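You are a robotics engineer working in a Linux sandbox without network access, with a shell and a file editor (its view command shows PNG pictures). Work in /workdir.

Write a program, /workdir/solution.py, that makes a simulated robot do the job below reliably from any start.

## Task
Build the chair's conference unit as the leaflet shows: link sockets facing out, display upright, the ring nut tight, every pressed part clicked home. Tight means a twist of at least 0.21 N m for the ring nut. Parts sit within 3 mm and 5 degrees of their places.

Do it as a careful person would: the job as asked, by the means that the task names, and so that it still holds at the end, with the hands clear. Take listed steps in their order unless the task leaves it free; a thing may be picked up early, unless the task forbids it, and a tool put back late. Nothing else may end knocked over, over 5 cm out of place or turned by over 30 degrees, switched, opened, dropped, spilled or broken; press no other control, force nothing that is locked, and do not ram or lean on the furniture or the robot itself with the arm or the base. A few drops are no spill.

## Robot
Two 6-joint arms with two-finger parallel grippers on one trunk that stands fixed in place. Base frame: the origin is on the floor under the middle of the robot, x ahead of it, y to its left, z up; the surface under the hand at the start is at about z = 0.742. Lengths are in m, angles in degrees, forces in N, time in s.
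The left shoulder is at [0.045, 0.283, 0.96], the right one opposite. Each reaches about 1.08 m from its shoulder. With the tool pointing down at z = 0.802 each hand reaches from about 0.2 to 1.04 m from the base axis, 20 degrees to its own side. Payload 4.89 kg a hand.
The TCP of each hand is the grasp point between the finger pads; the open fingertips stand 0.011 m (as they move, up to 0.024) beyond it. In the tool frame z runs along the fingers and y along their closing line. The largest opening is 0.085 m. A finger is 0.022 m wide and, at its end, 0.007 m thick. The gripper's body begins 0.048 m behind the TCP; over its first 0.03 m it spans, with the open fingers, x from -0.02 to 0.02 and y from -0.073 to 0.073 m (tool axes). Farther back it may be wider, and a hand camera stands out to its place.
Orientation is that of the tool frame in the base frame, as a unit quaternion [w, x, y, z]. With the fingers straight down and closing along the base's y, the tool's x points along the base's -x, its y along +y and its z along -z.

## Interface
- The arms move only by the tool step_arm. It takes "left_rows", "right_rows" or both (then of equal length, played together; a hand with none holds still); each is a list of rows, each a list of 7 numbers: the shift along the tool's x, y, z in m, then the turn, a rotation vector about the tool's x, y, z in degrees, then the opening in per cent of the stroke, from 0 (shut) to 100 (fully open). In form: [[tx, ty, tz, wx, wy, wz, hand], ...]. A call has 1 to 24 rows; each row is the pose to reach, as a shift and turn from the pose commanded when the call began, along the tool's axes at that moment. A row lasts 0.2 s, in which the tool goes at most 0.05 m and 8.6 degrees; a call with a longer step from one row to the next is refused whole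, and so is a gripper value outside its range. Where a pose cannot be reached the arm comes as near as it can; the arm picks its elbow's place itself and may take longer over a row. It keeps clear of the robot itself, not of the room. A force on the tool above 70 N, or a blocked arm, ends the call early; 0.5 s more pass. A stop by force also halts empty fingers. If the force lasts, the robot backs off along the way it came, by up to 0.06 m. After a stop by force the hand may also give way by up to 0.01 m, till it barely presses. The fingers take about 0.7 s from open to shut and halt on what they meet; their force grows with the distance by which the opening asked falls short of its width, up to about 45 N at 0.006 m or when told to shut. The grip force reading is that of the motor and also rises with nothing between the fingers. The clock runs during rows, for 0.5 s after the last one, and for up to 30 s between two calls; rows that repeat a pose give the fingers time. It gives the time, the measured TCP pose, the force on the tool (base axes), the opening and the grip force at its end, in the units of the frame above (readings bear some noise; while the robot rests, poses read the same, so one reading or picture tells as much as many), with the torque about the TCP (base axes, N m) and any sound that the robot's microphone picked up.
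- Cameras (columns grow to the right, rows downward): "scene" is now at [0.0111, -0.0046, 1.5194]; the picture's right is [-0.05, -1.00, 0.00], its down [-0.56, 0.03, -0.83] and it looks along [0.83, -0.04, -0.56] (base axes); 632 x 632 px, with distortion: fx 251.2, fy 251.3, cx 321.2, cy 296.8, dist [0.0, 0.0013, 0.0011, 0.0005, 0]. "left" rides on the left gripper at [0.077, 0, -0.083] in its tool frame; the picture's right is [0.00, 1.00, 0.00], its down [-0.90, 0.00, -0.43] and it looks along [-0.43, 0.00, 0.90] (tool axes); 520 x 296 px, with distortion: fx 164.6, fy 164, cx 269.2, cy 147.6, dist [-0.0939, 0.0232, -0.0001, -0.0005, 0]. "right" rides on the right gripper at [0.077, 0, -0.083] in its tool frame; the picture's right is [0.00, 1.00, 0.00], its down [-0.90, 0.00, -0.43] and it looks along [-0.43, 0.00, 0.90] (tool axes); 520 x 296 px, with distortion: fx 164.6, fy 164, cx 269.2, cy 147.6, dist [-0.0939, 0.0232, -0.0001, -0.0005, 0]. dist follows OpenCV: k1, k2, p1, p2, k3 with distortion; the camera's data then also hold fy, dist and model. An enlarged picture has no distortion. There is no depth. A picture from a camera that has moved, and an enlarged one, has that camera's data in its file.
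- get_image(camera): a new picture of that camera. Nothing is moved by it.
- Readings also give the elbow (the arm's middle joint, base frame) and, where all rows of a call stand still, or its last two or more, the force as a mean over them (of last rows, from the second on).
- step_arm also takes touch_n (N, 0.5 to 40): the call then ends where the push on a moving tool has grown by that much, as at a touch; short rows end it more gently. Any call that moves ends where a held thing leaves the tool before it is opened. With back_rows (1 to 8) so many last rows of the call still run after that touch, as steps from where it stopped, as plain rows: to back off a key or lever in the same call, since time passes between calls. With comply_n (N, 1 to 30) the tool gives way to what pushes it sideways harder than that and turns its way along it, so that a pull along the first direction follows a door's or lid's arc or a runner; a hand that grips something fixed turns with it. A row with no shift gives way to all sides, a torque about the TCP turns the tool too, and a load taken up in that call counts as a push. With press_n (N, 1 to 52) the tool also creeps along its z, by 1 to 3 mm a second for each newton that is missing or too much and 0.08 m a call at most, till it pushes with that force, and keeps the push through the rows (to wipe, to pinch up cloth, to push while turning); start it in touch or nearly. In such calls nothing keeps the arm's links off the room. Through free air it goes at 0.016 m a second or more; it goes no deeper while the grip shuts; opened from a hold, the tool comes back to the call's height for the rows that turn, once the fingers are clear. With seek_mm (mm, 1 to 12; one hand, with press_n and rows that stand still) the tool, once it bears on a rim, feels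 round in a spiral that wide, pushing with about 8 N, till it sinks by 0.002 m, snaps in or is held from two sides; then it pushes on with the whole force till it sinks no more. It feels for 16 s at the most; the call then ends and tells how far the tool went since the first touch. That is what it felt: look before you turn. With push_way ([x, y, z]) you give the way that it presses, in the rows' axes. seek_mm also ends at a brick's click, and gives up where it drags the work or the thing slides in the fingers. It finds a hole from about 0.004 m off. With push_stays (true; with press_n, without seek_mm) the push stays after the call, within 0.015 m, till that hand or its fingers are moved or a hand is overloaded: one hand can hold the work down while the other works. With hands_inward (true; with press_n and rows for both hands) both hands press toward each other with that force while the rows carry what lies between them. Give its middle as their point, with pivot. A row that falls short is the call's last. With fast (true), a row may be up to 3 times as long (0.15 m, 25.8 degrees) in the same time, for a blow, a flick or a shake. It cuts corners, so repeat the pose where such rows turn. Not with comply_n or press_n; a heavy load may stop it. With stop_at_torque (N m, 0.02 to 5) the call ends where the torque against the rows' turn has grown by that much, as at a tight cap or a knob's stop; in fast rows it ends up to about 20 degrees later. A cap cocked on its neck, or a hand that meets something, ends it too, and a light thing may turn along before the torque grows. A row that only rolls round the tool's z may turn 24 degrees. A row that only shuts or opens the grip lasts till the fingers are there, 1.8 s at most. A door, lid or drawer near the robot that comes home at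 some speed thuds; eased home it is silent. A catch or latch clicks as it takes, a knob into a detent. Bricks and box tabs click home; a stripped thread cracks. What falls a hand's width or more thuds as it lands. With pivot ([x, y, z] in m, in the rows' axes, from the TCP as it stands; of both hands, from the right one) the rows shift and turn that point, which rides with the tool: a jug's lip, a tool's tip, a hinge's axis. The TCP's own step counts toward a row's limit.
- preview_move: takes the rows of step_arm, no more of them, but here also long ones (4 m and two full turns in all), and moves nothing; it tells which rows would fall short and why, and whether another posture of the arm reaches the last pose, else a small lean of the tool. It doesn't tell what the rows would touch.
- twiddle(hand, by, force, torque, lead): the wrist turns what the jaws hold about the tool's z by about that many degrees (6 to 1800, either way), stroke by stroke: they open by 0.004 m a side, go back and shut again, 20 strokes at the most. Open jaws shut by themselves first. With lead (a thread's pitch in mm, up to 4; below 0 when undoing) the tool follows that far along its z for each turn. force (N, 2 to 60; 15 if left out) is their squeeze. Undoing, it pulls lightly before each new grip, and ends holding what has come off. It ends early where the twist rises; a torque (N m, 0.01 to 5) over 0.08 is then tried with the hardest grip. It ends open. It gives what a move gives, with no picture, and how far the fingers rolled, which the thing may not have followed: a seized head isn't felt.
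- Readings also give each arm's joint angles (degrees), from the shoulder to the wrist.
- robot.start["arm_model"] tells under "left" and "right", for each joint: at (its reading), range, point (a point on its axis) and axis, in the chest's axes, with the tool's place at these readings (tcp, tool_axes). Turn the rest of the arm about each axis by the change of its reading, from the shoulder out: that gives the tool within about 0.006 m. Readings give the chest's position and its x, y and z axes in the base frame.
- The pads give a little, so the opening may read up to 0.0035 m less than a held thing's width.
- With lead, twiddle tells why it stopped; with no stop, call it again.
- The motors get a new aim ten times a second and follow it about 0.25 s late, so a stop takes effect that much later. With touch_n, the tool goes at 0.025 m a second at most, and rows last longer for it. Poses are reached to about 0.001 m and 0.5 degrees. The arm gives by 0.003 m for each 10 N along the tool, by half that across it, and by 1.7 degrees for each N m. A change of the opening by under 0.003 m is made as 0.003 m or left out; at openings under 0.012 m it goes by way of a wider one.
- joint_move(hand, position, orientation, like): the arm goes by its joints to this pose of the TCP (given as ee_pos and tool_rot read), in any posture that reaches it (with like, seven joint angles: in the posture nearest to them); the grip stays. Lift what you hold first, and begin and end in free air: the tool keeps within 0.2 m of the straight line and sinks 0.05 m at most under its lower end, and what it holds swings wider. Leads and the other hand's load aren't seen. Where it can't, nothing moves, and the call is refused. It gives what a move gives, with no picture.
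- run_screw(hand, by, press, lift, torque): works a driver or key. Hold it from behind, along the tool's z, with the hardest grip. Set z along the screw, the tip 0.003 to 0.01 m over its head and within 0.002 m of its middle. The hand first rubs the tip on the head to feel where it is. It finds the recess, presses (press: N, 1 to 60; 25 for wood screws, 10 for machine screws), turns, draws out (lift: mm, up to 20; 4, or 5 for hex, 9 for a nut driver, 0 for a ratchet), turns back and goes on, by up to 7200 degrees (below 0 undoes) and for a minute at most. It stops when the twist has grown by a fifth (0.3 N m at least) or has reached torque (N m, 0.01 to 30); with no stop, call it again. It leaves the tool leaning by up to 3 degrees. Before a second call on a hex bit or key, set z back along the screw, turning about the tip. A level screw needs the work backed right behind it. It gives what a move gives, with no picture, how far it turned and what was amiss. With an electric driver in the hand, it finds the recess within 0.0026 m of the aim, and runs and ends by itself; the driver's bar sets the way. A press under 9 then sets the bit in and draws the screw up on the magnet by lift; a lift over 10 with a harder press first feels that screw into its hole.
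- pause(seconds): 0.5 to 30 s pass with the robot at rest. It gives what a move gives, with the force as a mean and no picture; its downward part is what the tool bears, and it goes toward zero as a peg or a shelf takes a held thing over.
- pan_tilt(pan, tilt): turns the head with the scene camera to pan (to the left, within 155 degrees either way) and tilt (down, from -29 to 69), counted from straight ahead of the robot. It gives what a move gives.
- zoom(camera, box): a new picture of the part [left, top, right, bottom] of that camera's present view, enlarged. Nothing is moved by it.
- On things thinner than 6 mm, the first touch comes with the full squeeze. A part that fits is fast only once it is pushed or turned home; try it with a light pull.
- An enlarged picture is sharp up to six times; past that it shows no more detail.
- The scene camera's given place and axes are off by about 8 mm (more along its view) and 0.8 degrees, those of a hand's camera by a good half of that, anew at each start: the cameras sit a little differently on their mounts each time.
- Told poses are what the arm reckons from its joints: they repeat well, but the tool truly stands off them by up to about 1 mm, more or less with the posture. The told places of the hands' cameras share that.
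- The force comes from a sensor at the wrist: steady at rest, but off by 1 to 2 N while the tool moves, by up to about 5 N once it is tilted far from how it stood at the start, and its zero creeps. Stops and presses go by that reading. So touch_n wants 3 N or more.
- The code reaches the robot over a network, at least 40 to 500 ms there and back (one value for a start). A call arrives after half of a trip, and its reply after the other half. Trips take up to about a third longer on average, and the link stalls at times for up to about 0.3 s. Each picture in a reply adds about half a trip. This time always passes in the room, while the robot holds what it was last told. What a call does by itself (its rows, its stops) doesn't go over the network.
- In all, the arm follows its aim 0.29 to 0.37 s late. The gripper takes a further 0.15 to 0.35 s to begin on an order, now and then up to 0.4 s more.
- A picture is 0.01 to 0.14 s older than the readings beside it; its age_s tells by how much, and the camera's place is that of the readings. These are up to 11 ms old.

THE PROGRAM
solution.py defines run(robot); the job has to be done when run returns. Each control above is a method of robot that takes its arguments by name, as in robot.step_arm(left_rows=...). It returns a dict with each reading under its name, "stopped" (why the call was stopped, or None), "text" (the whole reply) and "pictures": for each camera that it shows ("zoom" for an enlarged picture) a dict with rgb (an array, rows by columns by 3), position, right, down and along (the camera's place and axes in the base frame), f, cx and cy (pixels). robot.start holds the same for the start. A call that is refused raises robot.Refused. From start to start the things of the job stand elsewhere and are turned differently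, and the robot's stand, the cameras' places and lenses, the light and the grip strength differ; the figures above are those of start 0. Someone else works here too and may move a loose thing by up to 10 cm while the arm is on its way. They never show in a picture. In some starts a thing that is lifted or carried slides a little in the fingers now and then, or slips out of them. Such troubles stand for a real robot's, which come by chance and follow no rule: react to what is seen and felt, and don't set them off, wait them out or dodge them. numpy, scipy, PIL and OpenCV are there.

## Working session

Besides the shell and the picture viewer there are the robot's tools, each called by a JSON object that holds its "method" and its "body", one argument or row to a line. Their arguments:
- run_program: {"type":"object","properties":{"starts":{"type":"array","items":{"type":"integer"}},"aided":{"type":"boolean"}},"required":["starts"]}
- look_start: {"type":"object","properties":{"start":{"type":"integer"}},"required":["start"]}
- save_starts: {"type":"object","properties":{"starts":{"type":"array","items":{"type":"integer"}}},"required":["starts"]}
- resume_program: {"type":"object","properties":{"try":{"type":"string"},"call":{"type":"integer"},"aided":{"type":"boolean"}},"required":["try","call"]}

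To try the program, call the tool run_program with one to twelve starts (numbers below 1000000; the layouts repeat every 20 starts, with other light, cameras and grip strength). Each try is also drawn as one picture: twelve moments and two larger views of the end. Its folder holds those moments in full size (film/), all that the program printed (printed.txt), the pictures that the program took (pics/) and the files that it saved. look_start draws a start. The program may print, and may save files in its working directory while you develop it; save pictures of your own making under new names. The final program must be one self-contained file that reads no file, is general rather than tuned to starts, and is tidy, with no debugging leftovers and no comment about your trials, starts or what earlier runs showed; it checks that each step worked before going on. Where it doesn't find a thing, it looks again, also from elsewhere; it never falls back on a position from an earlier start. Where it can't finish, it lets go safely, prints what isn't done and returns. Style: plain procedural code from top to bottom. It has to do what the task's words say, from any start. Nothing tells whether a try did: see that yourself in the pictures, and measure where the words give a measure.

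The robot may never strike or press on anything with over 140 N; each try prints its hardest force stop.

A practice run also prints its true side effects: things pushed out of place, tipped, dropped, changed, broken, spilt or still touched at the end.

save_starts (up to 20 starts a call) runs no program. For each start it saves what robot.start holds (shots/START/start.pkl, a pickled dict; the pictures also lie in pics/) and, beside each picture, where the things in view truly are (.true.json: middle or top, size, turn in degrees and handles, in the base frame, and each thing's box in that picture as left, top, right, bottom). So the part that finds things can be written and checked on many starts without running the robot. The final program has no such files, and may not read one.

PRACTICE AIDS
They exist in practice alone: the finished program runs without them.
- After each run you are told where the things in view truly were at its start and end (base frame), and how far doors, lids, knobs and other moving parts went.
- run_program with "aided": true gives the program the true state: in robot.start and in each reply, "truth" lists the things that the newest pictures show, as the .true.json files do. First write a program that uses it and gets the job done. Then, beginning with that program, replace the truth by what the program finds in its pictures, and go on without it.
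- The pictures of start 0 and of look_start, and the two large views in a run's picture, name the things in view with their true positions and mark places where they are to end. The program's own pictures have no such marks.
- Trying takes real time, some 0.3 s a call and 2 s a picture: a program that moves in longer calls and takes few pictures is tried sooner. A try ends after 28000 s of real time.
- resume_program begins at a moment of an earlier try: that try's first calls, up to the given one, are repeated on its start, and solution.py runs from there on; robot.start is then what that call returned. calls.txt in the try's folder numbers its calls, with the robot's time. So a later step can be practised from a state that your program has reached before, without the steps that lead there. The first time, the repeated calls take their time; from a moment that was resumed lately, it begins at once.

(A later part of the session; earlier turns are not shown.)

{"method": "run_program", "body": {
  "starts": [23,28,34,36,37,39],
  "aided": true
}}

```text
start 23: the program ran to its end; ended at 1741 s after 971 calls; force stops 0; side effects: none; picture: runs/023_start23/film.png
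truly, at the start (base frame, m): unit shell middle [0.85, 0.062, 0.768], turned -99.0 degrees; steel ballast middle [0.982, -0.169, 0.753], turned -55.0 degrees; main board middle [0.775, 0.244, 0.751], turned -100.0 degrees; link socket block middle [0.941, -0.247, 0.752], turned -110.0 degrees; link socket block middle [0.963, -0.326, 0.752], turned -127.0 degrees; loudspeaker driver middle [1.036, -0.268, 0.757], turned -80.0 degrees; top cover middle [1.02, 0.292, 0.753], turned -83.0 degrees; display module middle [0.756, 0.361, 0.749], turned -85.0 degrees; ring nut middle [0.871, -0.149, 0.747], turned -66.0 degrees; speaker grille middle [0.869, -0.223, 0.749], turned -101.0 degrees; green vote key middle [0.7, -0.179, 0.748], turned -72.0 degrees; yellow vote key middle [0.812, -0.182, 0.748], turned -104.0 degrees; blue priority key middle [0.733, -0.221, 0.748], turned -79.0 degrees; red talk key middle [0.638, -0.314, 0.748], turned -65.0 degrees; volume knob middle [0.877, -0.313, 0.75], turned -87.0 degrees; short gooseneck middle [0.688, 0.0, 0.751], turned 69.0 degrees
truly, at the end (base frame, m): unit shell middle [0.85, 0.062, 0.768], turned -99.0 degrees; main board middle [0.844, 0.023, 0.764], turned -99.0 degrees; link socket block middle [0.912, 0.02, 0.758], turned -98.0 degrees; link socket block middle [0.918, 0.057, 0.758], turned -101.0 degrees; loudspeaker driver middle [0.892, 0.114, 0.763], turned 41.0 degrees; top cover middle [0.867, 0.06, 0.782], turned -99.0 degrees; display module middle [0.864, 0.02, 0.774], turned -99.0 degrees; ring nut middle [0.898, -0.02, 0.789], turned -7.0 degrees; speaker grille middle [0.892, 0.114, 0.787], turned -66.0 degrees; green vote key middle [0.839, 0.145, 0.79], turned -111.0 degrees; yellow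 vote key middle [0.834, 0.118, 0.79], turned -69.0 degrees; orange vote key middle [0.83, 0.09, 0.79], turned -94.0 degrees; blue priority key middle [0.824, 0.052, 0.791], turned -99.0 degrees; red talk key middle [0.816, 0.003, 0.79], turned -99.0 degrees; volume knob middle [0.913, 0.06, 0.792], turned -55.0 degrees; short gooseneck middle [0.898, -0.02, 0.914], turned -103.0 degrees
drops 3
Trouble: dropped driver on purpose (e)
Trouble: dropped socket 2 on purpose (s)
Trouble: dropped display on purpose (e)
weak grille False
Trouble: dropped nut on purpose (e)
Trouble: the knob is not rightly in the fingers
SLIP orange key [850.7 -41.4 849.8]
Trouble: the right arm was stopped: stopped in row 5 (right hand): the held thing left the tool; the commande
Trouble: the yellow key has slid in the fingers
Trouble: dropped gooseneck on purpose (u)
SLIP None [ 745.1 -378.5  780. ]
The conference unit is built.
t=1741 calls=971 cpu=218

start 28: the program ran to its end; ended at 3178 s after 1333 calls; force stops 0; side effects: none; picture: runs/023_start28/film.png
truly, at the start (base frame, m): unit shell middle [0.873, 0.092, 0.768], turned -71.0 degrees; steel ballast middle [0.946, -0.083, 0.753], turned -78.0 degrees; main board middle [0.727, 0.309, 0.751], turned -117.0 degrees; link socket block middle [0.935, -0.159, 0.752], turned -65.0 degrees; link socket block middle [0.872, -0.247, 0.752], turned -107.0 degrees; loudspeaker driver middle [0.951, -0.314, 0.757], turned -98.0 degrees; top cover middle [0.925, 0.332, 0.753], turned -94.0 degrees; display module middle [0.818, 0.478, 0.749], turned -109.0 degrees; ring nut middle [0.856, -0.069, 0.747], turned -65.0 degrees; speaker grille middle [0.838, -0.141, 0.749], turned -103.0 degrees; green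 vote key middle [0.77, -0.116, 0.748], turned -100.0 degrees; yellow vote key middle [0.726, -0.071, 0.748], turned -79.0 degrees; orange vote key middle [0.78, -0.058, 0.748], turned -78.0 degrees; blue priority key middle [0.811, -0.231, 0.748], turned -47.0 degrees; red talk key middle [0.671, -0.276, 0.748], turned -92.0 degrees; volume knob middle [0.888, -0.205, 0.75], turned -94.0 degrees
truly, at the end (base frame, m): unit shell middle [0.914, 0.077, 0.768], turned -94.0 degrees; main board middle [0.911, 0.036, 0.764], turned -94.0 degrees; link socket block middle [0.98, 0.039, 0.758], turned -94.0 degrees; loudspeaker driver middle [0.951, 0.132, 0.763], turned -81.0 degrees; top cover middle [0.93, 0.076, 0.782], turned -94.0 degrees; display module middle [0.932, 0.034, 0.774], turned -94.0 degrees; ring nut middle [0.969, -0.002, 0.789], turned -120.0 degrees; speaker grille middle [0.951, 0.132, 0.787], turned -107.0 degrees; green vote key middle [0.896, 0.158, 0.79], turned -134.0 degrees; yellow vote key middle [0.893, 0.13, 0.79], turned -114.0 degrees; orange vote key middle [0.891, 0.103, 0.791], turned -97.0 degrees; blue priority key middle [0.889, 0.065, 0.79], turned -94.0 degrees; red talk key middle [0.885, 0.015, 0.79], turned -94.0 degrees; volume knob middle [0.977, 0.08, 0.792], turned -83.0 degrees; short gooseneck middle [0.968, -0.001, 0.915], turned 140.0 degrees; foam windshield middle [0.773, -0.317, 0.763], turned -95.0 degrees
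drops 2
Trouble: the driver is not rightly in the fingers
Trouble: dropped driver on purpose (s)
Trouble: dropped socket 1 on purpose (s)
Trouble: dropped board on purpose (e)
Trouble: dropped cover on purpose (u)
Trouble: dropped grille on purpose (s)
Trouble: the red key has slid in the fingers
Trouble: dropped blue key on purpose (s)
Trouble: dropped gooseneck on purpose (s)
Trouble: no hand can take the gooseneck to its seat
Trouble: the gooseneck is not rightly in the fingers
Trouble: no hand can take the gooseneck to its seat
Trouble: no hand can take the gooseneck to its seat
Trouble: no hand can take the gooseneck to its seat
Trouble: the gooseneck was not found
Stopped, because the gooseneck was not found. Not done: gooseneck, foam.
t=3178 calls=1333 cpu=608

start 34: the program ran to its end; ended at 1751 s after 729 calls; force stops 0; side effects: none; picture: runs/023_start34/film.png
truly, at the start (base frame, m): unit shell middle [0.874, -0.027, 0.768], turned -104.0 degrees; steel ballast middle [0.924, -0.276, 0.753], turned -68.0 degrees; main board middle [0.755, 0.105, 0.751], turned -110.0 degrees; link socket block middle [0.93, -0.35, 0.752], turned -97.0 degrees; link socket block middle [0.833, -0.435, 0.752], turned -108.0 degrees; loudspeaker driver middle [0.973, -0.451, 0.757], turned -77.0 degrees; top cover middle [1.015, 0.212, 0.753], turned -93.0 degrees; display module middle [0.814, 0.268, 0.749], turned -119.0 degrees; ring nut middle [0.832, -0.238, 0.747], turned -141.0 degrees; speaker grille middle [0.832, -0.318, 0.749], turned -117.0 degrees; green vote key middle [0.882, -0.184, 0.748], turned -94.0 degrees; yellow vote key middle [0.71, -0.302, 0.748], turned -79.0 degrees; orange vote key middle [0.788, -0.19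, 0.748], turned -82.0 degrees; blue priority key middle [0.633, -0.276, 0.748], turned -106.0 degrees; red talk key middle [0.719, -0.474, 0.748], turned -101.0 degrees; volume knob middle [0.759, -0.367, 0.75], turned -112.0 degrees
truly, at the end (base frame, m): unit shell middle [0.874, -0.027, 0.768], turned -104.0 degrees; steel ballast middle [0.865, 0.028, 0.759], turned 76.0 degrees; main board middle [0.796, 0.278, 0.751], turned -119.0 degrees; link socket block middle [0.932, -0.074, 0.758], turned -104.0 degrees; link socket block middle [0.941, -0.037, 0.758], turned -104.0 degrees; loudspeaker driver middle [0.919, 0.021, 0.763], turned -31.0 degrees; top cover middle [1.015, 0.212, 0.753], turned -93.0 degrees; display module middle [0.814, 0.267, 0.766], turned -119.0 degrees; ring nut middle [0.832, -0.238, 0.747], turned -141.0 degrees; speaker grille middle [0.832, -0.318, 0.749], turned -117.0 degrees; green vote key middle [0.882, -0.184, 0.748], turned -94.0 degrees; yellow vote key middle [0.71, -0.302, 0.748], turned -79.0 degrees; orange vote key middle [0.788, -0.19, 0.748], turned -82.0 degrees; blue priority key middle [0.633, -0.276, 0.748], turned -106.0 degrees; red talk key middle [0.719, -0.474, 0.748], turned -101.0 degrees; volume knob middle [0.759, -0.367, 0.75], turned -112.0 degrees
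drops 4
Trouble: dropped ballast on purpose (e)
Trouble: the socket 1 is not rightly in the fingers
Trouble: dropped socket 1 on purpose (e)
Trouble: dropped board on purpose (u)
weak display False
weak display False
weak display False
weak display False
weak display False
weak display False
weak display False
weak display False
weak display False
weak display False
weak display False
weak display False
weak display False
weak display False
Trouble: the display does not go into its seat
Trouble: the display was not found
Trouble: the display was not found
Trouble: harness gives up
Trouble: harness gives up
Trouble: harness gives up
Trouble: harness gives up
Stopped, because harness gives up. Not done: display, cover, grille, nut, knob, red key, blue key, orange key, yellow key, green key, gooseneck, foam.
t=1751 calls=729 cpu=587

start 36: the program ran to its end; ended at 3351 s after 1145 calls; force stops 0; side effects: none; picture: runs/023_start36/film.png
truly, at the start (base frame, m): unit shell middle [0.877, -0.016, 0.768], turned -134.0 degrees; steel ballast middle [0.938, -0.233, 0.753], turned -97.0 degrees; main board middle [0.81, 0.207, 0.751], turned -104.0 degrees; link socket block middle [1.015, -0.256, 0.752], turned -110.0 degrees; link socket block middle [0.881, -0.284, 0.752], turned -116.0 degrees; loudspeaker driver middle [0.958, -0.4, 0.757], turned -119.0 degrees; top cover middle [0.988, 0.236, 0.753], turned -96.0 degrees; display module middle [0.804, 0.339, 0.749], turned -88.0 degrees; ring nut middle [0.839, -0.201, 0.747], turned -106.0 degrees; speaker grille middle [0.813, -0.276, 0.749], turned -126.0 degrees; green vote key middle [0.757, -0.228, 0.748], turned -128.0 degrees; yellow vote key middle [0.799, -0.333,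 0.748], turned -100.0 degrees; orange vote key middle [0.759, -0.163, 0.748], turned -111.0 degrees; blue priority key middle [0.699, -0.248, 0.748], turned -126.0 degrees; red talk key middle [0.744, -0.426, 0.748], turned -112.0 degrees; volume knob middle [0.763, -0.369, 0.75], turned -106.0 degrees
truly, at the end (base frame, m): unit shell middle [0.877, -0.016, 0.768], turned -134.0 degrees; steel ballast middle [0.896, 0.036, 0.759], turned -134.0 degrees; main board middle [0.757, 0.146, 0.751], turned 94.0 degrees; link socket block middle [0.904, -0.086, 0.758], turned -134.0 degrees; link socket block middle [0.93, -0.058, 0.758], turned -136.0 degrees; loudspeaker driver middle [0.94, 0.004, 0.763], turned 151.0 degrees; top cover middle [0.988, 0.236, 0.753], turned -96.0 degrees; display module middle [0.844, -0.084, 0.772], turned -109.0 degrees; ring nut middle [0.839, -0.201, 0.747], turned -106.0 degrees; speaker grille middle [0.813, -0.276, 0.749], turned -126.0 degrees; green vote key middle [0.757, -0.228, 0.748], turned -128.0 degrees; yellow vote key middle [0.799, -0.333, 0.748], turned -100.0 degrees; orange vote key middle [0.759, -0.163, 0.748], turned -111.0 degrees; blue priority key middle [0.699, -0.248, 0.748], turned -126.0 degrees; red talk key middle [0.744, -0.426, 0.748], turned -112.0 degrees; volume knob middle [0.763, -0.369, 0.75], turned -106.0 degrees
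drops 0
Trouble: dropped driver on purpose (u)
SLIP driver [731.2 -95.3 849. ]
Trouble: the right arm was stopped: stopped in row 4 (right hand): the held thing left the tool; the commande
SLIP ballast [ 642.8 -194.9  850.2]
Trouble: the left arm was stopped: stopped in row 4 (left hand): the held thing left the tool; the commanded 
Trouble: dropped ballast on purpose (s)
Trouble: the socket 1 is not rightly in the fingers
Trouble: dropped socket 1 on purpose (u)
Trouble: the socket 1 was not found
Trouble: dropped board on purpose (s)
Trouble: the board has slid in the fingers
weak display False
weak display False
weak display False
weak display False
weak display False
weak display False
weak display False
weak display False
weak display False
weak display False
weak display False
weak display False
weak display False
weak display False
Trouble: the display does not go into its seat
Trouble: the left arm was stopped: stopped in row 6 (left hand): the force on the tool changed by as much as 
SLIP display [864.1 -59.2 847.9]
Trouble: the right arm was stopped: stopped in row 24 (right hand): the held thing left the tool; the command
Trouble: no hand can take the display to its seat
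Trouble: no hand can take the display to its seat
Trouble: no hand can take the display to its seat
Trouble: no hand can take the display to its seat
Stopped, because no hand can take the display to its seat. Not done: display, cover, grille, nut, knob, red key, blue key, orange key, yellow key, green key, gooseneck, foam.
t=3351 calls=1145 cpu=1277

start 37: the program ran to its end; ended at 1224 s after 743 calls; force stops 0; side effects: none; picture: runs/023_start37/film.png
truly, at the start (base frame, m): unit shell middle [0.747, 0.385, 0.768], turned -79.0 degrees; steel ballast middle [0.898, 0.201, 0.753], turned -88.0 degrees; main board middle [0.64, 0.544, 0.751], turned -80.0 degrees; link socket block middle [1.007, 0.152, 0.752], turned -62.0 degrees; link socket block middle [0.93, 0.126, 0.752], turned -111.0 degrees; loudspeaker driver middle [0.974, -0.002, 0.757], turned -83.0 degrees; top cover middle [0.746, 0.672, 0.753], turned -70.0 degrees; display module middle [0.514, 0.651, 0.749], turned -80.0 degrees; ring nut middle [0.76, 0.245, 0.747], turned -51.0 degrees; speaker grille middle [0.831, 0.181, 0.749], turned -54.0 degrees; green vote key middle [0.658, 0.243, 0.748], turned -74.0 degrees; yellow vote key middle [0.699, 0.12, 0.748], turned -61.0 degrees; orange vote key middle [0.708, 0.196, 0.748], turned -80.0 degrees; blue priority key middle [0.816, 0.106, 0.748], turned -67.0 degrees; red talk key middle [0.723, -0.053, 0.748], turned -71.0 degrees; volume knob middle [0.887, 0.031, 0.75], turned -75.0 degrees
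truly, at the end (base frame, m): unit shell middle [0.804, 0.397, 0.768], turned -80.0 degrees; main board middle [0.811, 0.358, 0.764], turned -80.0 degrees; loudspeaker driver middle [0.826, 0.459, 0.763], turned -28.0 degrees; top cover middle [0.82, 0.4, 0.782], turned -80.0 degrees; display module middle [0.832, 0.361, 0.774], turned -80.0 degrees; ring nut middle [0.76, 0.245, 0.747], turned -51.0 degrees; speaker grille middle [0.833, 0.46, 0.791], turned -106.0 degrees; green vote key middle [0.658, 0.243, 0.748], turned -74.0 degrees; yellow vote key middle [0.699, 0.12, 0.748], turned -61.0 degrees; orange vote key middle [0.708, 0.196, 0.748], turned -80.0 degrees; blue priority key middle [0.816, 0.106, 0.748], turned -67.0 degrees; red talk key middle [0.723, -0.053, 0.748], turned -71.0 degrees; volume knob middle [0.887, 0.031, 0.75], turned -75.0 degrees; short gooseneck middle [0.599, 0.387, 0.751], turned 105.0 degrees; foam windshield middle [0.945, 0.082, 0.763], turned -68.0 degrees
drops 5
Trouble: the views of the shell do not agree
Trouble: dropped socket 1 on purpose (u)
Trouble: dropped socket 2 on purpose (u)
Trouble: dropped display on purpose (u)
Trouble: dropped grille on purpose (e)
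Trouble: the grille did not click home
Trouble: the grille did not click home
Trouble: the grille did not click home
Trouble: the grille did not click home
Trouble: the grille did not click home
Trouble: the grille did not click home
Trouble: the grille did not click home
Stopped, because the grille did not click home. Not done: grille, nut, knob, red key, blue key, orange key, yellow key, green key, gooseneck, foam.
t=1224 calls=743 cpu=273

start 39: the program ran to its end; ended at 2603 s after 1292 calls; force stops 0; side effects: none; picture: runs/023_start39/film.png
truly, at the start (base frame, m): unit shell middle [0.886, 0.012, 0.768], turned -88.0 degrees; steel ballast middle [0.907, -0.172, 0.753], turned -97.0 degrees; main board middle [0.742, 0.238, 0.751], turned -96.0 degrees; link socket block middle [0.91, -0.277, 0.752], turned -63.0 degrees; link socket block middle [0.973, -0.305, 0.752], turned -79.0 degrees; loudspeaker driver middle [0.959, -0.43, 0.757], turned -132.0 degrees; top cover middle [0.961, 0.245, 0.753], turned -107.0 degrees; display module middle [0.818, 0.378, 0.749], turned -125.0 degrees; ring nut middle [0.843, -0.14, 0.747], turned -100.0 degrees; speaker grille middle [0.824, -0.263, 0.749], turned -111.0 degrees; green vote key middle [0.723, -0.164, 0.748], turned -70.0 degrees; yellow vote key middle [0.763, -0.223, 0.748], turned -87.0 degrees; orange vote key middle [0.844, -0.197, 0.748], turned -123.0 degrees; blue priority key middle [0.699, -0.215, 0.748], turned -103.0 degrees; red talk key middle [0.685, -0.302, 0.748], turned -95.0 degrees; volume knob middle [0.799, -0.327, 0.75], turned -122.0 degrees
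truly, at the end (base frame, m): unit shell middle [0.885, 0.012, 0.768], turned -88.0 degrees; steel ballast middle [0.861, 0.061, 0.759], turned -88.0 degrees; main board middle [0.885, -0.028, 0.764], turned -88.0 degrees; link socket block middle [0.952, 0.02, 0.758], turned -90.0 degrees; link socket block middle [0.953, -0.018, 0.758], turned -88.0 degrees; loudspeaker driver middle [0.915, 0.07, 0.763], turned -86.0 degrees; top cover middle [0.902, 0.013, 0.782], turned -88.0 degrees; display module middle [0.906, -0.027, 0.774], turned -88.0 degrees; ring nut middle [0.947, -0.06, 0.789], turned -108.0 degrees; speaker grille middle [0.916, 0.071, 0.787], turned -82.0 degrees; green vote key middle [0.858, 0.091, 0.791], turned -41.0 degrees; yellow vote key middle [0.859, 0.063, 0.79], turned -40.0 degrees; orange vote key middle [0.86, 0.036, 0.791], turned -106.0 degrees; blue priority key middle [0.861, -0.002, 0.791], turned -88.0 degrees; red talk key middle [0.863, -0.052, 0.79], turned -88.0 degrees; volume knob middle [0.947, 0.022, 0.792], turned -85.0 degrees
drops 1
Trouble: dropped ballast on purpose (u)
SLIP ballast [761.5 433.7 849.9]
Trouble: the left arm was stopped: stopped in row 4 (left hand): the held thing left the tool; the commanded 
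Trouble: the socket 1 has slid in the fingers
Trouble: dropped socket 2 on purpose (u)
Trouble: no hand can take the socket 2 to its seat
Trouble: dropped display on purpose (s)
weak grille False
Trouble: dropped knob on purpose (s)
Trouble: dropped green key on purpose (e)
weak gooseneck False
Trouble: dropped foam on purpose (s)
Trouble: the foam is not rightly in the fingers
Trouble: the foam is not rightly in the fingers
Trouble: the foam was not found
Trouble: the foam was not found
Trouble: harness gives up
Trouble: harness gives up
Stopped, because harness gives up. Not done: foam.
t=2603 calls=1292 cpu=407
```

```bash
cd /workdir; wc -l src/*; cat dev/mk.sh; cat dev/x6.py; ls runs | tail -20
```

```text
   79 src/a_head.py
  123 src/b_shapes.py
  134 src/c_model.py
  177 src/d_arm.py
  190 src/e_eye.py
  151 src/f_find.py
  184 src/g_look.py
  185 src/h_plan.py
  206 src/h_seek.py
  301 src/i_hand.py
   86 src/j_main.py
 1816 total
#!/bin/bash
# mk.sh [extra files]: debug build;  mk.sh final: clean build
cd /workdir
if [ "$1" = final ]; then cat src/[a-z]_*.py | grep -v '#dbg$' > solution.py
else cat src/[a-z]_*.py dev/dbg.py "$@" > solution.py; fi
python3 -m py_compile solution.py && wc -l solution.py && (python3 -m pyflakes solution.py 2>/dev/null | head -20)


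# ---------------------------------------------------------------- harness: drops parts over the unit
_insert, _push, _persist = insert, push, persist
# u: anywhere over the unit, s: right over the seat, e: over the unit's edge, w: weak push
DROPS = [{"driver": "u", "ballast": "s", "socket 1": "u", "board": "s", "display": "w", "cover": "s", "nut": "s", "red key": "s", "gooseneck": "u"},
         {"ballast": "u", "socket 2": "u", "display": "s", "grille": "w", "knob": "s", "green key": "e", "gooseneck": "w", "foam": "s"},
         {"driver": "s", "socket 1": "s", "board": "e", "cover": "u", "grille": "s", "blue key": "s", "gooseneck": "s", "foam": "u"},
         {"driver": "e", "socket 2": "s", "display": "e", "grille": "w", "nut": "e", "orange key": "s", "gooseneck": "u"},
         {"ballast": "e", "socket 1": "e", "board": "u", "display": "w", "cover": "e", "knob": "e", "gooseneck": "w"},
         {"socket 1": "u", "socket 2": "u", "display": "u", "grille": "e", "red key": "e", "yellow key": "s", "gooseneck": "e", "foam": "e"}]
def push(hand, goal, limit):
    if limit == 32 and DBG["drops"].get(state["load"]["name"]) == "w":
        limit = 5; print("weak", state["load"]["name"], state["clicked"])
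    return _push(hand, goal, 5 if limit == 10 and DBG["drops"].get(state["load"]["name"]) == "w" else limit)
_seek = seek
def seek(name):
    if DBG.get("lost", 0) >= 2: raise Trouble("harness gives up")
    try: _seek(name); DBG["lost"] = 0
    except Trouble: DBG["lost"] = DBG.get("lost", 0) + 1; raise
DBG["rng"] = np.random.default_rng()
_run = run
def run(robot):
    k = 0
    while True:
        try:
            os.mkdir("/tmp/drop_%d" % k); break
        except FileExistsError:
            k += 1
    DBG["drops"] = dict(DROPS[k % len(DROPS)]); print("drops", k)
    _run(robot)
def insert(end):
    name, hand = state["load"]["name"], state["load"]["hand"]
    if DBG["drops"].get(name, "w") == "w":
        return _insert(end)
    how, rng = DBG["drops"].pop(name), DBG["rng"]
    xy = np.array([rng.uniform(-1, 1), rng.uniform(-1, 1)])
    xy = xy / np.abs(xy).max() * [105, 72] if how == "e" else xy * [85, 50]
    if name == "foam": xy[0] = -abs(xy[0])
    target = carry(state["where"]["shell"], [*xy, 0])
    goal = raised(hand, state["aim"][hand] if name == "gooseneck" else holding_at(end))
    mid = carry(goal @ state["load"]["held"], middle_of(SHAPES[kind(name)]))
    goal = drawn_in(hand, shift(*(target - mid)[:2]) @ goal)
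    if how == "s": goal = holding_at(shift(z=max(DEPTHS[kind(name)][0] + 20, 70 - SEATS[name][2])) @ end)
    travel(hand, goal)
    grip(hand, min(gap(hand) + (6 if name == "cover" else 14), STROKE))
    raise Trouble("dropped %s on purpose (%s)" % (name, how))
021_start20
021_start21
021_start22
021_start24
021_start25
021_start26
021_start27
021_start29
022_start30
022_start31
022_start32
022_start33
022_start35
022_start38
023_start23
023_start28
023_start34
023_start36
023_start37
023_start39
```

```bash
cd /workdir; cat src/j_main.py src/i_hand.py
```

```text
# ---------------------------------------------------------------- the job

TRIES = 7


def build_in(name):
    """Takes a part from wherever it lies to its seat."""
    if name not in state["where"] or kind(name) in state["doubted"]:
        seek(name)
    for _ in range(8):
        if near_seat(name, state["where"][name]):
            break
        way, to_seat = next_way(name)
        take_up(name, way, to_seat)
        if to_seat:
            insert(way["end"])
            leave_in_seat()
            break
        lay_down(way["end"])
        if fallen(name, way["start"]) or perched(name, way["start"]):
            seek(name)
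    else:
        raise Trouble(f"the {name} cannot be set upright")
    del state["where"][name]
    state["built"].append(name)


def free_hand():
    """After a step has gone wrong: puts back what the hand still holds, and takes the hand up."""
    hand, load = state["hand"], state["load"]
    call("pause", seconds=1.5)
    state["aim"][hand] = tool(hand)
    if load and holds_something(hand) and (tool(hand) @ load["held"])[2, 3] > state["where"][load["name"]][2, 3] + 5:
        lay_down(state["where"][load["name"]])
    elif load and holds_something(hand):
        let_go()
    state["load"] = None
    rise(hand)


def persist(step, *arguments):
    """Runs a step; where it goes wrong, frees the hand, looks at the table anew and runs it again."""
    for tries in range(TRIES):
        try:
            if tries:
                free_hand()
            if tries and step is not get_bearings:
                look_again()
            return step(*arguments)
        except (Trouble, state["robot"].Refused) as trouble:
            reason = str(trouble)
            state["doubted"].update(map(kind, arguments))
            print("Trouble:", reason[:100]); log("TROUBLE", reason); photo()  #dbg
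    raise Trouble(reason)


def run(robot):
    start = robot.start
    state.update(robot=robot, last=dict(start), lens=start["pictures"], table=742.0, heights={}, where={}, built=[], tried=[], slides=[], doubted=set(),
                 hand="left", load=None, clicked=False, opening=dict.fromkeys(HANDS, STROKE),
                 shoulder={hand: 1000 * np.add(start["chest position"], start["arm_model"][hand]["point"][0]) for hand in HANDS})
    state["aim"] = {hand: tool(hand) for hand in HANDS}
    to_do = list(SEATS)
    try:
        call("pan_tilt", pan=5, tilt=41)
        persist(get_bearings)
        for name in SEATS:
            persist(remember_unit)
            state["clicked"] = False
            persist(build_in, name)
            if name in PRESSED:
                persist(press_home, name)
            if name == "nut":
                persist(tighten)
            to_do.remove(name)
            dump()  #dbg
        print("The conference unit is built.")
    except Trouble as trouble:
        print(f"Stopped, because {trouble}. Not done: {', '.join(to_do)}.")
    try:
        free_hand()
        for hand in HANDS:
            park(hand)
    except (Trouble, robot.Refused) as trouble:
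        print(f"The hands could not be taken clear: {trouble}.")
    final_report()  #dbg
# ---------------------------------------------------------------- taking, setting and pressing

def look_closely(name, hand, grasp, pose):
    """The pose of a part on the table, as the hand sees it on its way there."""
    if name == "gooseneck":
        travel(hand, viewpoint(hand, carry(pose, [0, 0, 40]), heading_of(pose @ grasp), -15, 190))
    else:
        travel(hand, shift(*(20 * (pose @ grasp)[:2, 0]), 110 if name == "cover" else 75) @ pose @ grasp)
    view = snap(hand, carry(pose, hull_points(SHAPES[kind(name)])), 18)
    view["screens"].append((unit_solids(), state["where"]["shell"]))
    seen, share = settle_on_table(name, pose, [view], 13, 0.8, np.arange(-6, 7, 1.5))
    log("seen", between(pose, seen), share, true_off(name, seen)); overlay(view, [(SHAPES[kind(name)], seen)], "take" + name)  #dbg
    if share < (0.42 if kind(name) in state["doubted"] else 0.66):
        raise Trouble(f"the {name} is not where it was seen")
    return seen


def take_up(name, way, to_seat):
    """Grips a loose part and lifts it."""
    hand, grasp, width, pose = way["hand"], way["grasp"], way["width"], way["start"]
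    log("TAKE", name, hand, way["number"], round(180 - lean_of(pose @ grasp)), round(180 - lean_of(way["end"] @ grasp)), way["cost"])  #dbg
    state["tried"].append((name, hand, way["number"]))
    use(hand)
    rise(hand)
    room = clearance(hand, pose @ grasp, min(width + LEAST_PLAY, STROKE), obstacles(name))
    state["opening"][hand] = min(width + np.clip(1.4 * room + 1.5, LEAST_PLAY, FULL_PLAY), STROKE)
    closing = (pose @ grasp)[:3, 1]
    above = unit_vector(UP - closing[2] * closing)
    if fallen(name, pose) or perched(name, pose):
        travel(hand, shift(*(60 * above)) @ pose @ grasp)
    else:
        pose = look_closely(name, hand, grasp, grounded(name, pose))
    state["where"][name] = pose
    arrive(hand, drawn_in(hand, shift(*(60 * above)) @ pose @ grasp), shift(*(28 * above)) @ pose @ grasp, pace=25)
    move(hand, pose @ grasp, pace=5, settle=2, touch_n=10)
    if np.abs(between(pose @ grasp, tool(hand))).max() > 2.5:
        state["aim"][hand] = tool(hand)
        raise Trouble(f"the {hand} arm fell short")
    for opening in (22, 22) if name == "foam" else (0,):
        grip(hand, opening + (width - 26) * (name == "foam"))
    state["load"] = {"name": name, "hand": hand, "width": width, "held": np.linalg.inv(tool(hand)) @ pose}
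    log("shut", gap(hand), state["last"][hand + "_grip_force"], between(pose @ grasp, tool(hand)))  #dbg
    if to_seat:
        measure_load()
    check_grip()
    rise(hand)
    check_grip()


def holds_something(hand):
    return gap(hand) > 3 and state["last"][hand + "_grip_force"] > 1


def check_grip():
    name, hand, width = (state["load"][key] for key in ("name", "hand", "width"))
    if not (holds_something(hand) and -3.6 < gap(hand) - width + 3 * (name == "foam") < 2):
        log("grip", gap(hand), state["last"][hand + "_grip_force"])  #dbg
        raise Trouble(f"the {name} is not rightly in the fingers")


def measure_load():
    """Measures how the part sits in the fingers, but for its distance, which a picture tells poorly.

    A part that has slid since the picture before has to be put down and gripped anew.
    """
    check_grip()
    load = state["load"]
    name, hand = load["name"], load["hand"]
    solids = SHAPES[name][:2] if name == "gooseneck" else SHAPES[kind(name)]
    if name == "foam":
        solids = [dict(solid, shapes=solid["shapes"] * [1, 1, gap(hand) / 26, 1, gap(hand) / 26]) for solid in solids]
    before = tool(hand) @ load.get("seen", load["held"])
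    view = snap(hand, carry(before, hull_points(solids)), 12)
    start = before if "seen" in load else sweep(solids, before, [view], (2.5, 2.5, 0), 0.5)
    pose, share = fit(solids, start, [view], [2, 2, 2, 1.5, 1.5, 0 if name in ROUND else 1], (10, 6, 4, 3, 2, 2))
    middle = carry(pose, middle_of(solids))
    ray = unit_vector(middle - eye(view)[:3, 3])
    slide = np.linalg.norm(np.cross(middle - carry(before, middle_of(solids)), ray))
    swing = abs(between(before, pose)[3:] @ before[:3, :3].T @ tool(hand)[:3, 1])
    log("in hand" if "seen" in load else "gripped", between(before, pose), share, "slide", slide, swing, true_off(name, tool(hand) @ load["held"])); overlay(view, [(solids, pose)], ("hand" if "seen" in load else "grip") + name)  #dbg
    slid = "seen" in load and (slide > 1.3 or swing > 2.2 or share < load["share"] - 0.22)
    if share < 0.36 or slid and state["slides"].count(name) < 2:
        state["slides"].append(name)
        raise Trouble(f"the {name} has slid in the fingers")
    farther = (middle - carry(tool(hand) @ load["held"], middle_of(solids))) @ ray
    load.update(seen=np.linalg.inv(tool(hand)) @ pose, share=share, held=np.linalg.inv(tool(hand)) @ shift(*(-farther * ray)) @ pose)


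def holding_at(pose):
    """The tool's pose that puts the held part at the given one."""
    return pose @ np.linalg.inv(state["load"]["held"])


def push(hand, goal, limit):
    """Lowers the tool to the goal in short steps, giving way to side forces, until a click or the limit in N.

    Gives the height that is left.
    """
    for _ in range(30):
        felt, off = force(hand) - state["tare"], (tool(hand) - goal)[:3, 3]
        log("  push", off, felt, (state["aim"][hand] - tool(hand))[:3, 3])  #dbg
        if state["clicked"] or felt[2] > limit or off[2] < -2.5:
            break
        sideways = 0.25 * felt[:2] if np.linalg.norm(felt) > 2.5 else np.clip(-0.3 * off[:2], -0.2, 0.2)
        move(hand, shift(*sideways, -np.clip(0.4 * (limit + 3 - felt[2]), 1, 4)) @ state["aim"][hand], settle=1)
    return off[2]


def let_go():
    """Takes the load off the part, opens the fingers a little and draws them away."""
    load, hand = state["load"], state["load"]["hand"]
    state["load"] = None
    move(hand, tool(hand), pace=10)
    grip(hand, min(max(load["width"], gap(hand)) + LEAST_PLAY, STROKE))
    back_off(hand, load["name"])


def back_off(hand, name):
    here = state["aim"][hand]
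    if name == "gooseneck":
        arrive(hand, here @ shift(z=-80), pace=20)
    else:
        arrive(hand, shift(z=25) @ here, drawn_in(hand, shift(z=60) @ here), pace=15)


def lay_down(pose):
    """Sets the held part on the table."""
    name, hand = state["load"]["name"], state["load"]["hand"]
    travel(hand, shift(z=70) @ holding_at(pose))
    arrive(hand, shift(z=30) @ holding_at(pose), pace=15)
    state["clicked"] = False
    push(hand, holding_at(pose), 3)
    state["where"][name] = pose
    let_go()


def head_offset(hand):
    """How far the microphone's head stands off its nominal place."""
    solids, nominal = SHAPES["gooseneck"][3:], seat_of("gooseneck")
    view = snap(hand, carry(nominal, hull_points(solids)), 12)
    pose, share = fit(solids, sweep(solids, nominal, [view], (6, 6, 0), 0.5), [view], [3, 3, 0.3, 0, 0, 0])
    log("head", between(nominal, pose), share); overlay(view, [(solids, pose)], "head")  #dbg
    return (pose - nominal)[:3, 3] * (share > 0.4)


def insert(end):
    """Sets the held part into its seat, turned as in the given pose; where it bears on a rim, it tries all round."""
    name, hand = state["load"]["name"], state["load"]["hand"]
    touch, inside = DEPTHS[kind(name)]
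    spin = np.linalg.inv(seat_of(name)) @ end
    off_wall = -2 * (kind(name) == "socket")
    for radius in (0.8, 1.6):
        travel(hand, holding_at(seat_of(name) @ shift(0, off_wall, max(touch + 20, 70 - SEATS[name][2])) @ spin))
        measure_load()
        measure_unit(hand, [(SHAPES[kind(name)], tool(hand) @ state["load"]["held"])])
        goal = holding_at(seat_of(name) @ spin)
        if name == "foam":
            goal = shift(*head_offset(hand)) @ goal
        arrive(hand, drawn_in(hand, shift(*(off_wall * end[:2, 1]), touch + 16) @ goal), pace=15)
        state["clicked"], height = False, touch + 1
        for offset in [0, *(radius * np.exp(1j * np.radians([0, 180, 60, 240, 120, 300])))]:
            spot = shift(offset.real, offset.imag) @ goal
            move(hand, shift(z=height + 1.5) @ spot, pace=5, settle=2, **({} if offset else {"touch_n": 12}))
            height = push(hand, spot, 10)
            log("peck", offset, height, true_seat(name, hand))  #dbg
            if height < inside + 2 and name in PRESSED:
                height = push(hand, spot, 32)
            if height < inside or state["clicked"]:
                return
    raise Trouble(f"the {name} does not go into its seat")


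def leave_in_seat():
    """Lets go of a part that has been set in. Unless it has clicked it is looked at, and held again where it sits wrongly."""
    load = state["load"]
    name, hand, seated = load["name"], load["hand"], tool(load["hand"])
    if name in PRESSED and not state["clicked"]:
        move(hand, seated, pace=10, settle=2)
        if name != "foam" and not sits_right(hand, name):
            raise Trouble(f"the {name} does not sit right")
    let_go()
    if name not in PRESSED:
        measure_unit(hand, [(SHAPES[kind(name)], seat_of(name))])
        if not sits_right(hand, name):
            move(hand, shift(z=25) @ seated, seated, pace=5, settle=2, touch_n=10)
            grip(hand, 0)
            state["load"] = load
            raise Trouble(f"the {name} does not sit right")


def best_hold(name):
    """The hand, and the tool's pose, that best hold a part in its seat."""
    ends = holds_at_seat(name)
    if not ends:
        raise Trouble(f"no hand reaches the seat of the {name}")
    way = best_way(usual_grasps(name), ends, ends)
    return way["hand"], way["end"] @ way["grasp"]


def press_home(name):
    """Presses a part that stands in its seat until it clicks: with the shut fingertips, the plug by its cone."""
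    if state["clicked"]:
        return
    hand, grasp = best_hold(name)
    grasp = np.linalg.inv(seat_of(name)) @ grasp
    use(hand)
    rise(hand)
    if name == "gooseneck":
        state["opening"][hand] = 40
        travel(hand, seat_of(name) @ shift(z=30) @ grasp @ shift(z=-80))
        measure_unit(hand)
        goal = seat_of(name) @ shift(z=30) @ grasp
        arrive(hand, goal, pace=15)
        grip(hand, 0)
        push(hand, shift(z=-10) @ goal, 55)
        move(hand, tool(hand), pace=10)
        grip(hand, 40)
    else:
        grasp[:3, 3] = 0, 0, SHAPES[name][-1]["z"][-1]
        grasp = grasp @ shift(-11 * (lean_of(grasp) < 178), 0, -tip_length(0))
        state["opening"][hand] = 0
        travel(hand, seat_of(name) @ shift(z=DEPTHS[name][0] + 24) @ grasp)
        measure_unit(hand)
        goal = seat_of(name) @ grasp
        arrive(hand, shift(z=DEPTHS[name][0] + 3) @ goal, pace=15)
        push(hand, goal, 55)
    back_off(hand, name)
    if not state["clicked"]:
        raise Trouble(f"the {name} did not click home")


# ---------------------------------------------------------------- the ring nut

def nut_stroke():
    """The hand, its grasp, and the angles between which it can swing round the nut clockwise."""
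    axis, spins = seat_of("nut") @ shift(z=0.5), np.arange(150, -151, -10)
    points, options = obstacles(None), []
    for hand in HANDS:
        for pitch in range(0, 41, 5):
            grasp = grasp_pose("nut", 0, pitch)
            poses = [axis @ turn(z=spin) @ grasp for spin in spins]
            marks = "".join("+" if strain(hand, pose) < 2.5 and clearance(hand, pose, 40, points) > 2 else " " for pose in poses)
            longest = max(marks.split(), key=len, default="")
            usable = spins[marks.find(longest):][:len(longest)][max(0, len(longest) - 13) // 2:][:13]
            if len(usable) > 4:
                options.append((len(usable) - pitch / 5 + 2 * (hand == state["hand"]), hand, grasp, usable[0], usable[-1]))
    if not options:
        raise Trouble("no hand can turn the nut")
    return max(options, key=lambda option: option[0])[1:]


def nut_torque(hand):
    """The torque on the tool about the nut's axis."""
    lever = (tool(hand) - seat_of("nut"))[:3, 3] / 1000
    return state["last"][hand + "_wrist_torque"][2] + np.cross(lever, force(hand))[2]


def tighten():
    """Runs the nut down with a light grip, stroke by stroke, then draws it tight in small steps with a firm one."""
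    hand, grasp, first, last = nut_stroke()
    log("NUT", hand, first, last, 180 - lean_of(grasp))  #dbg

    def swung(spins, height):
        return [seat_of("nut") @ turn(z=spin) @ shift(z=height) @ grasp for spin in spins]

    use(hand)
    rise(hand)
    state["opening"][hand] = 40
    travel(hand, *swung([(first + last) / 2], 40))
    measure_unit(hand)
    move(hand, *swung(np.linspace((first + last) / 2, first, 9), 25))
    move(hand, *swung([first], 0), pace=5, settle=2, touch_n=10)
    run_down, snug = 0, False
    while run_down < 2200:
        zero = nut_torque(hand)
        if snug:
            grip(hand, 0)
            torques = [0]
            for spin in np.arange(first - 2.5, first - 40.1, -2.5):
                if max(torques) < 0.33 and (len(torques) < 8 or max(torques) > 0.12):
                    move(hand, *swung([spin], 0), settle=2)
                    torques.append(nut_torque(hand) - zero)
            log("firm", np.array(torques), true_nut(hand))  #dbg
            run_down, snug = run_down + 40, False
        else:
            grip(hand, 27)
            spins = np.arange(first - 7.5, last - 0.1, -7.5)
            snug = play(hand, swung([*spins, spins[-1]], 0), stop_at_torque=0.14)["stopped"] or run_down > 1400
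            run_down, torques = run_down + first - last, [0]
            log("stroke", run_down, nut_torque(hand) - zero, force(hand) - state["tare"], gap(hand), state["last"][hand + "_grip_force"], true_nut(hand))  #dbg
        move(hand, tool(hand))
        grip(hand, 40)
        if max(torques) > 0.27:
            back_off(hand, "nut")
            return
        now = yaw_of(np.linalg.inv(seat_of("nut")) @ tool(hand) @ np.linalg.inv(grasp))
        arrive(hand, *swung(np.linspace(now, first, int((first - now) / 7.5) + 2)[1:], 0))
    back_off(hand, "nut")
    raise Trouble("the nut does not get tight")
```

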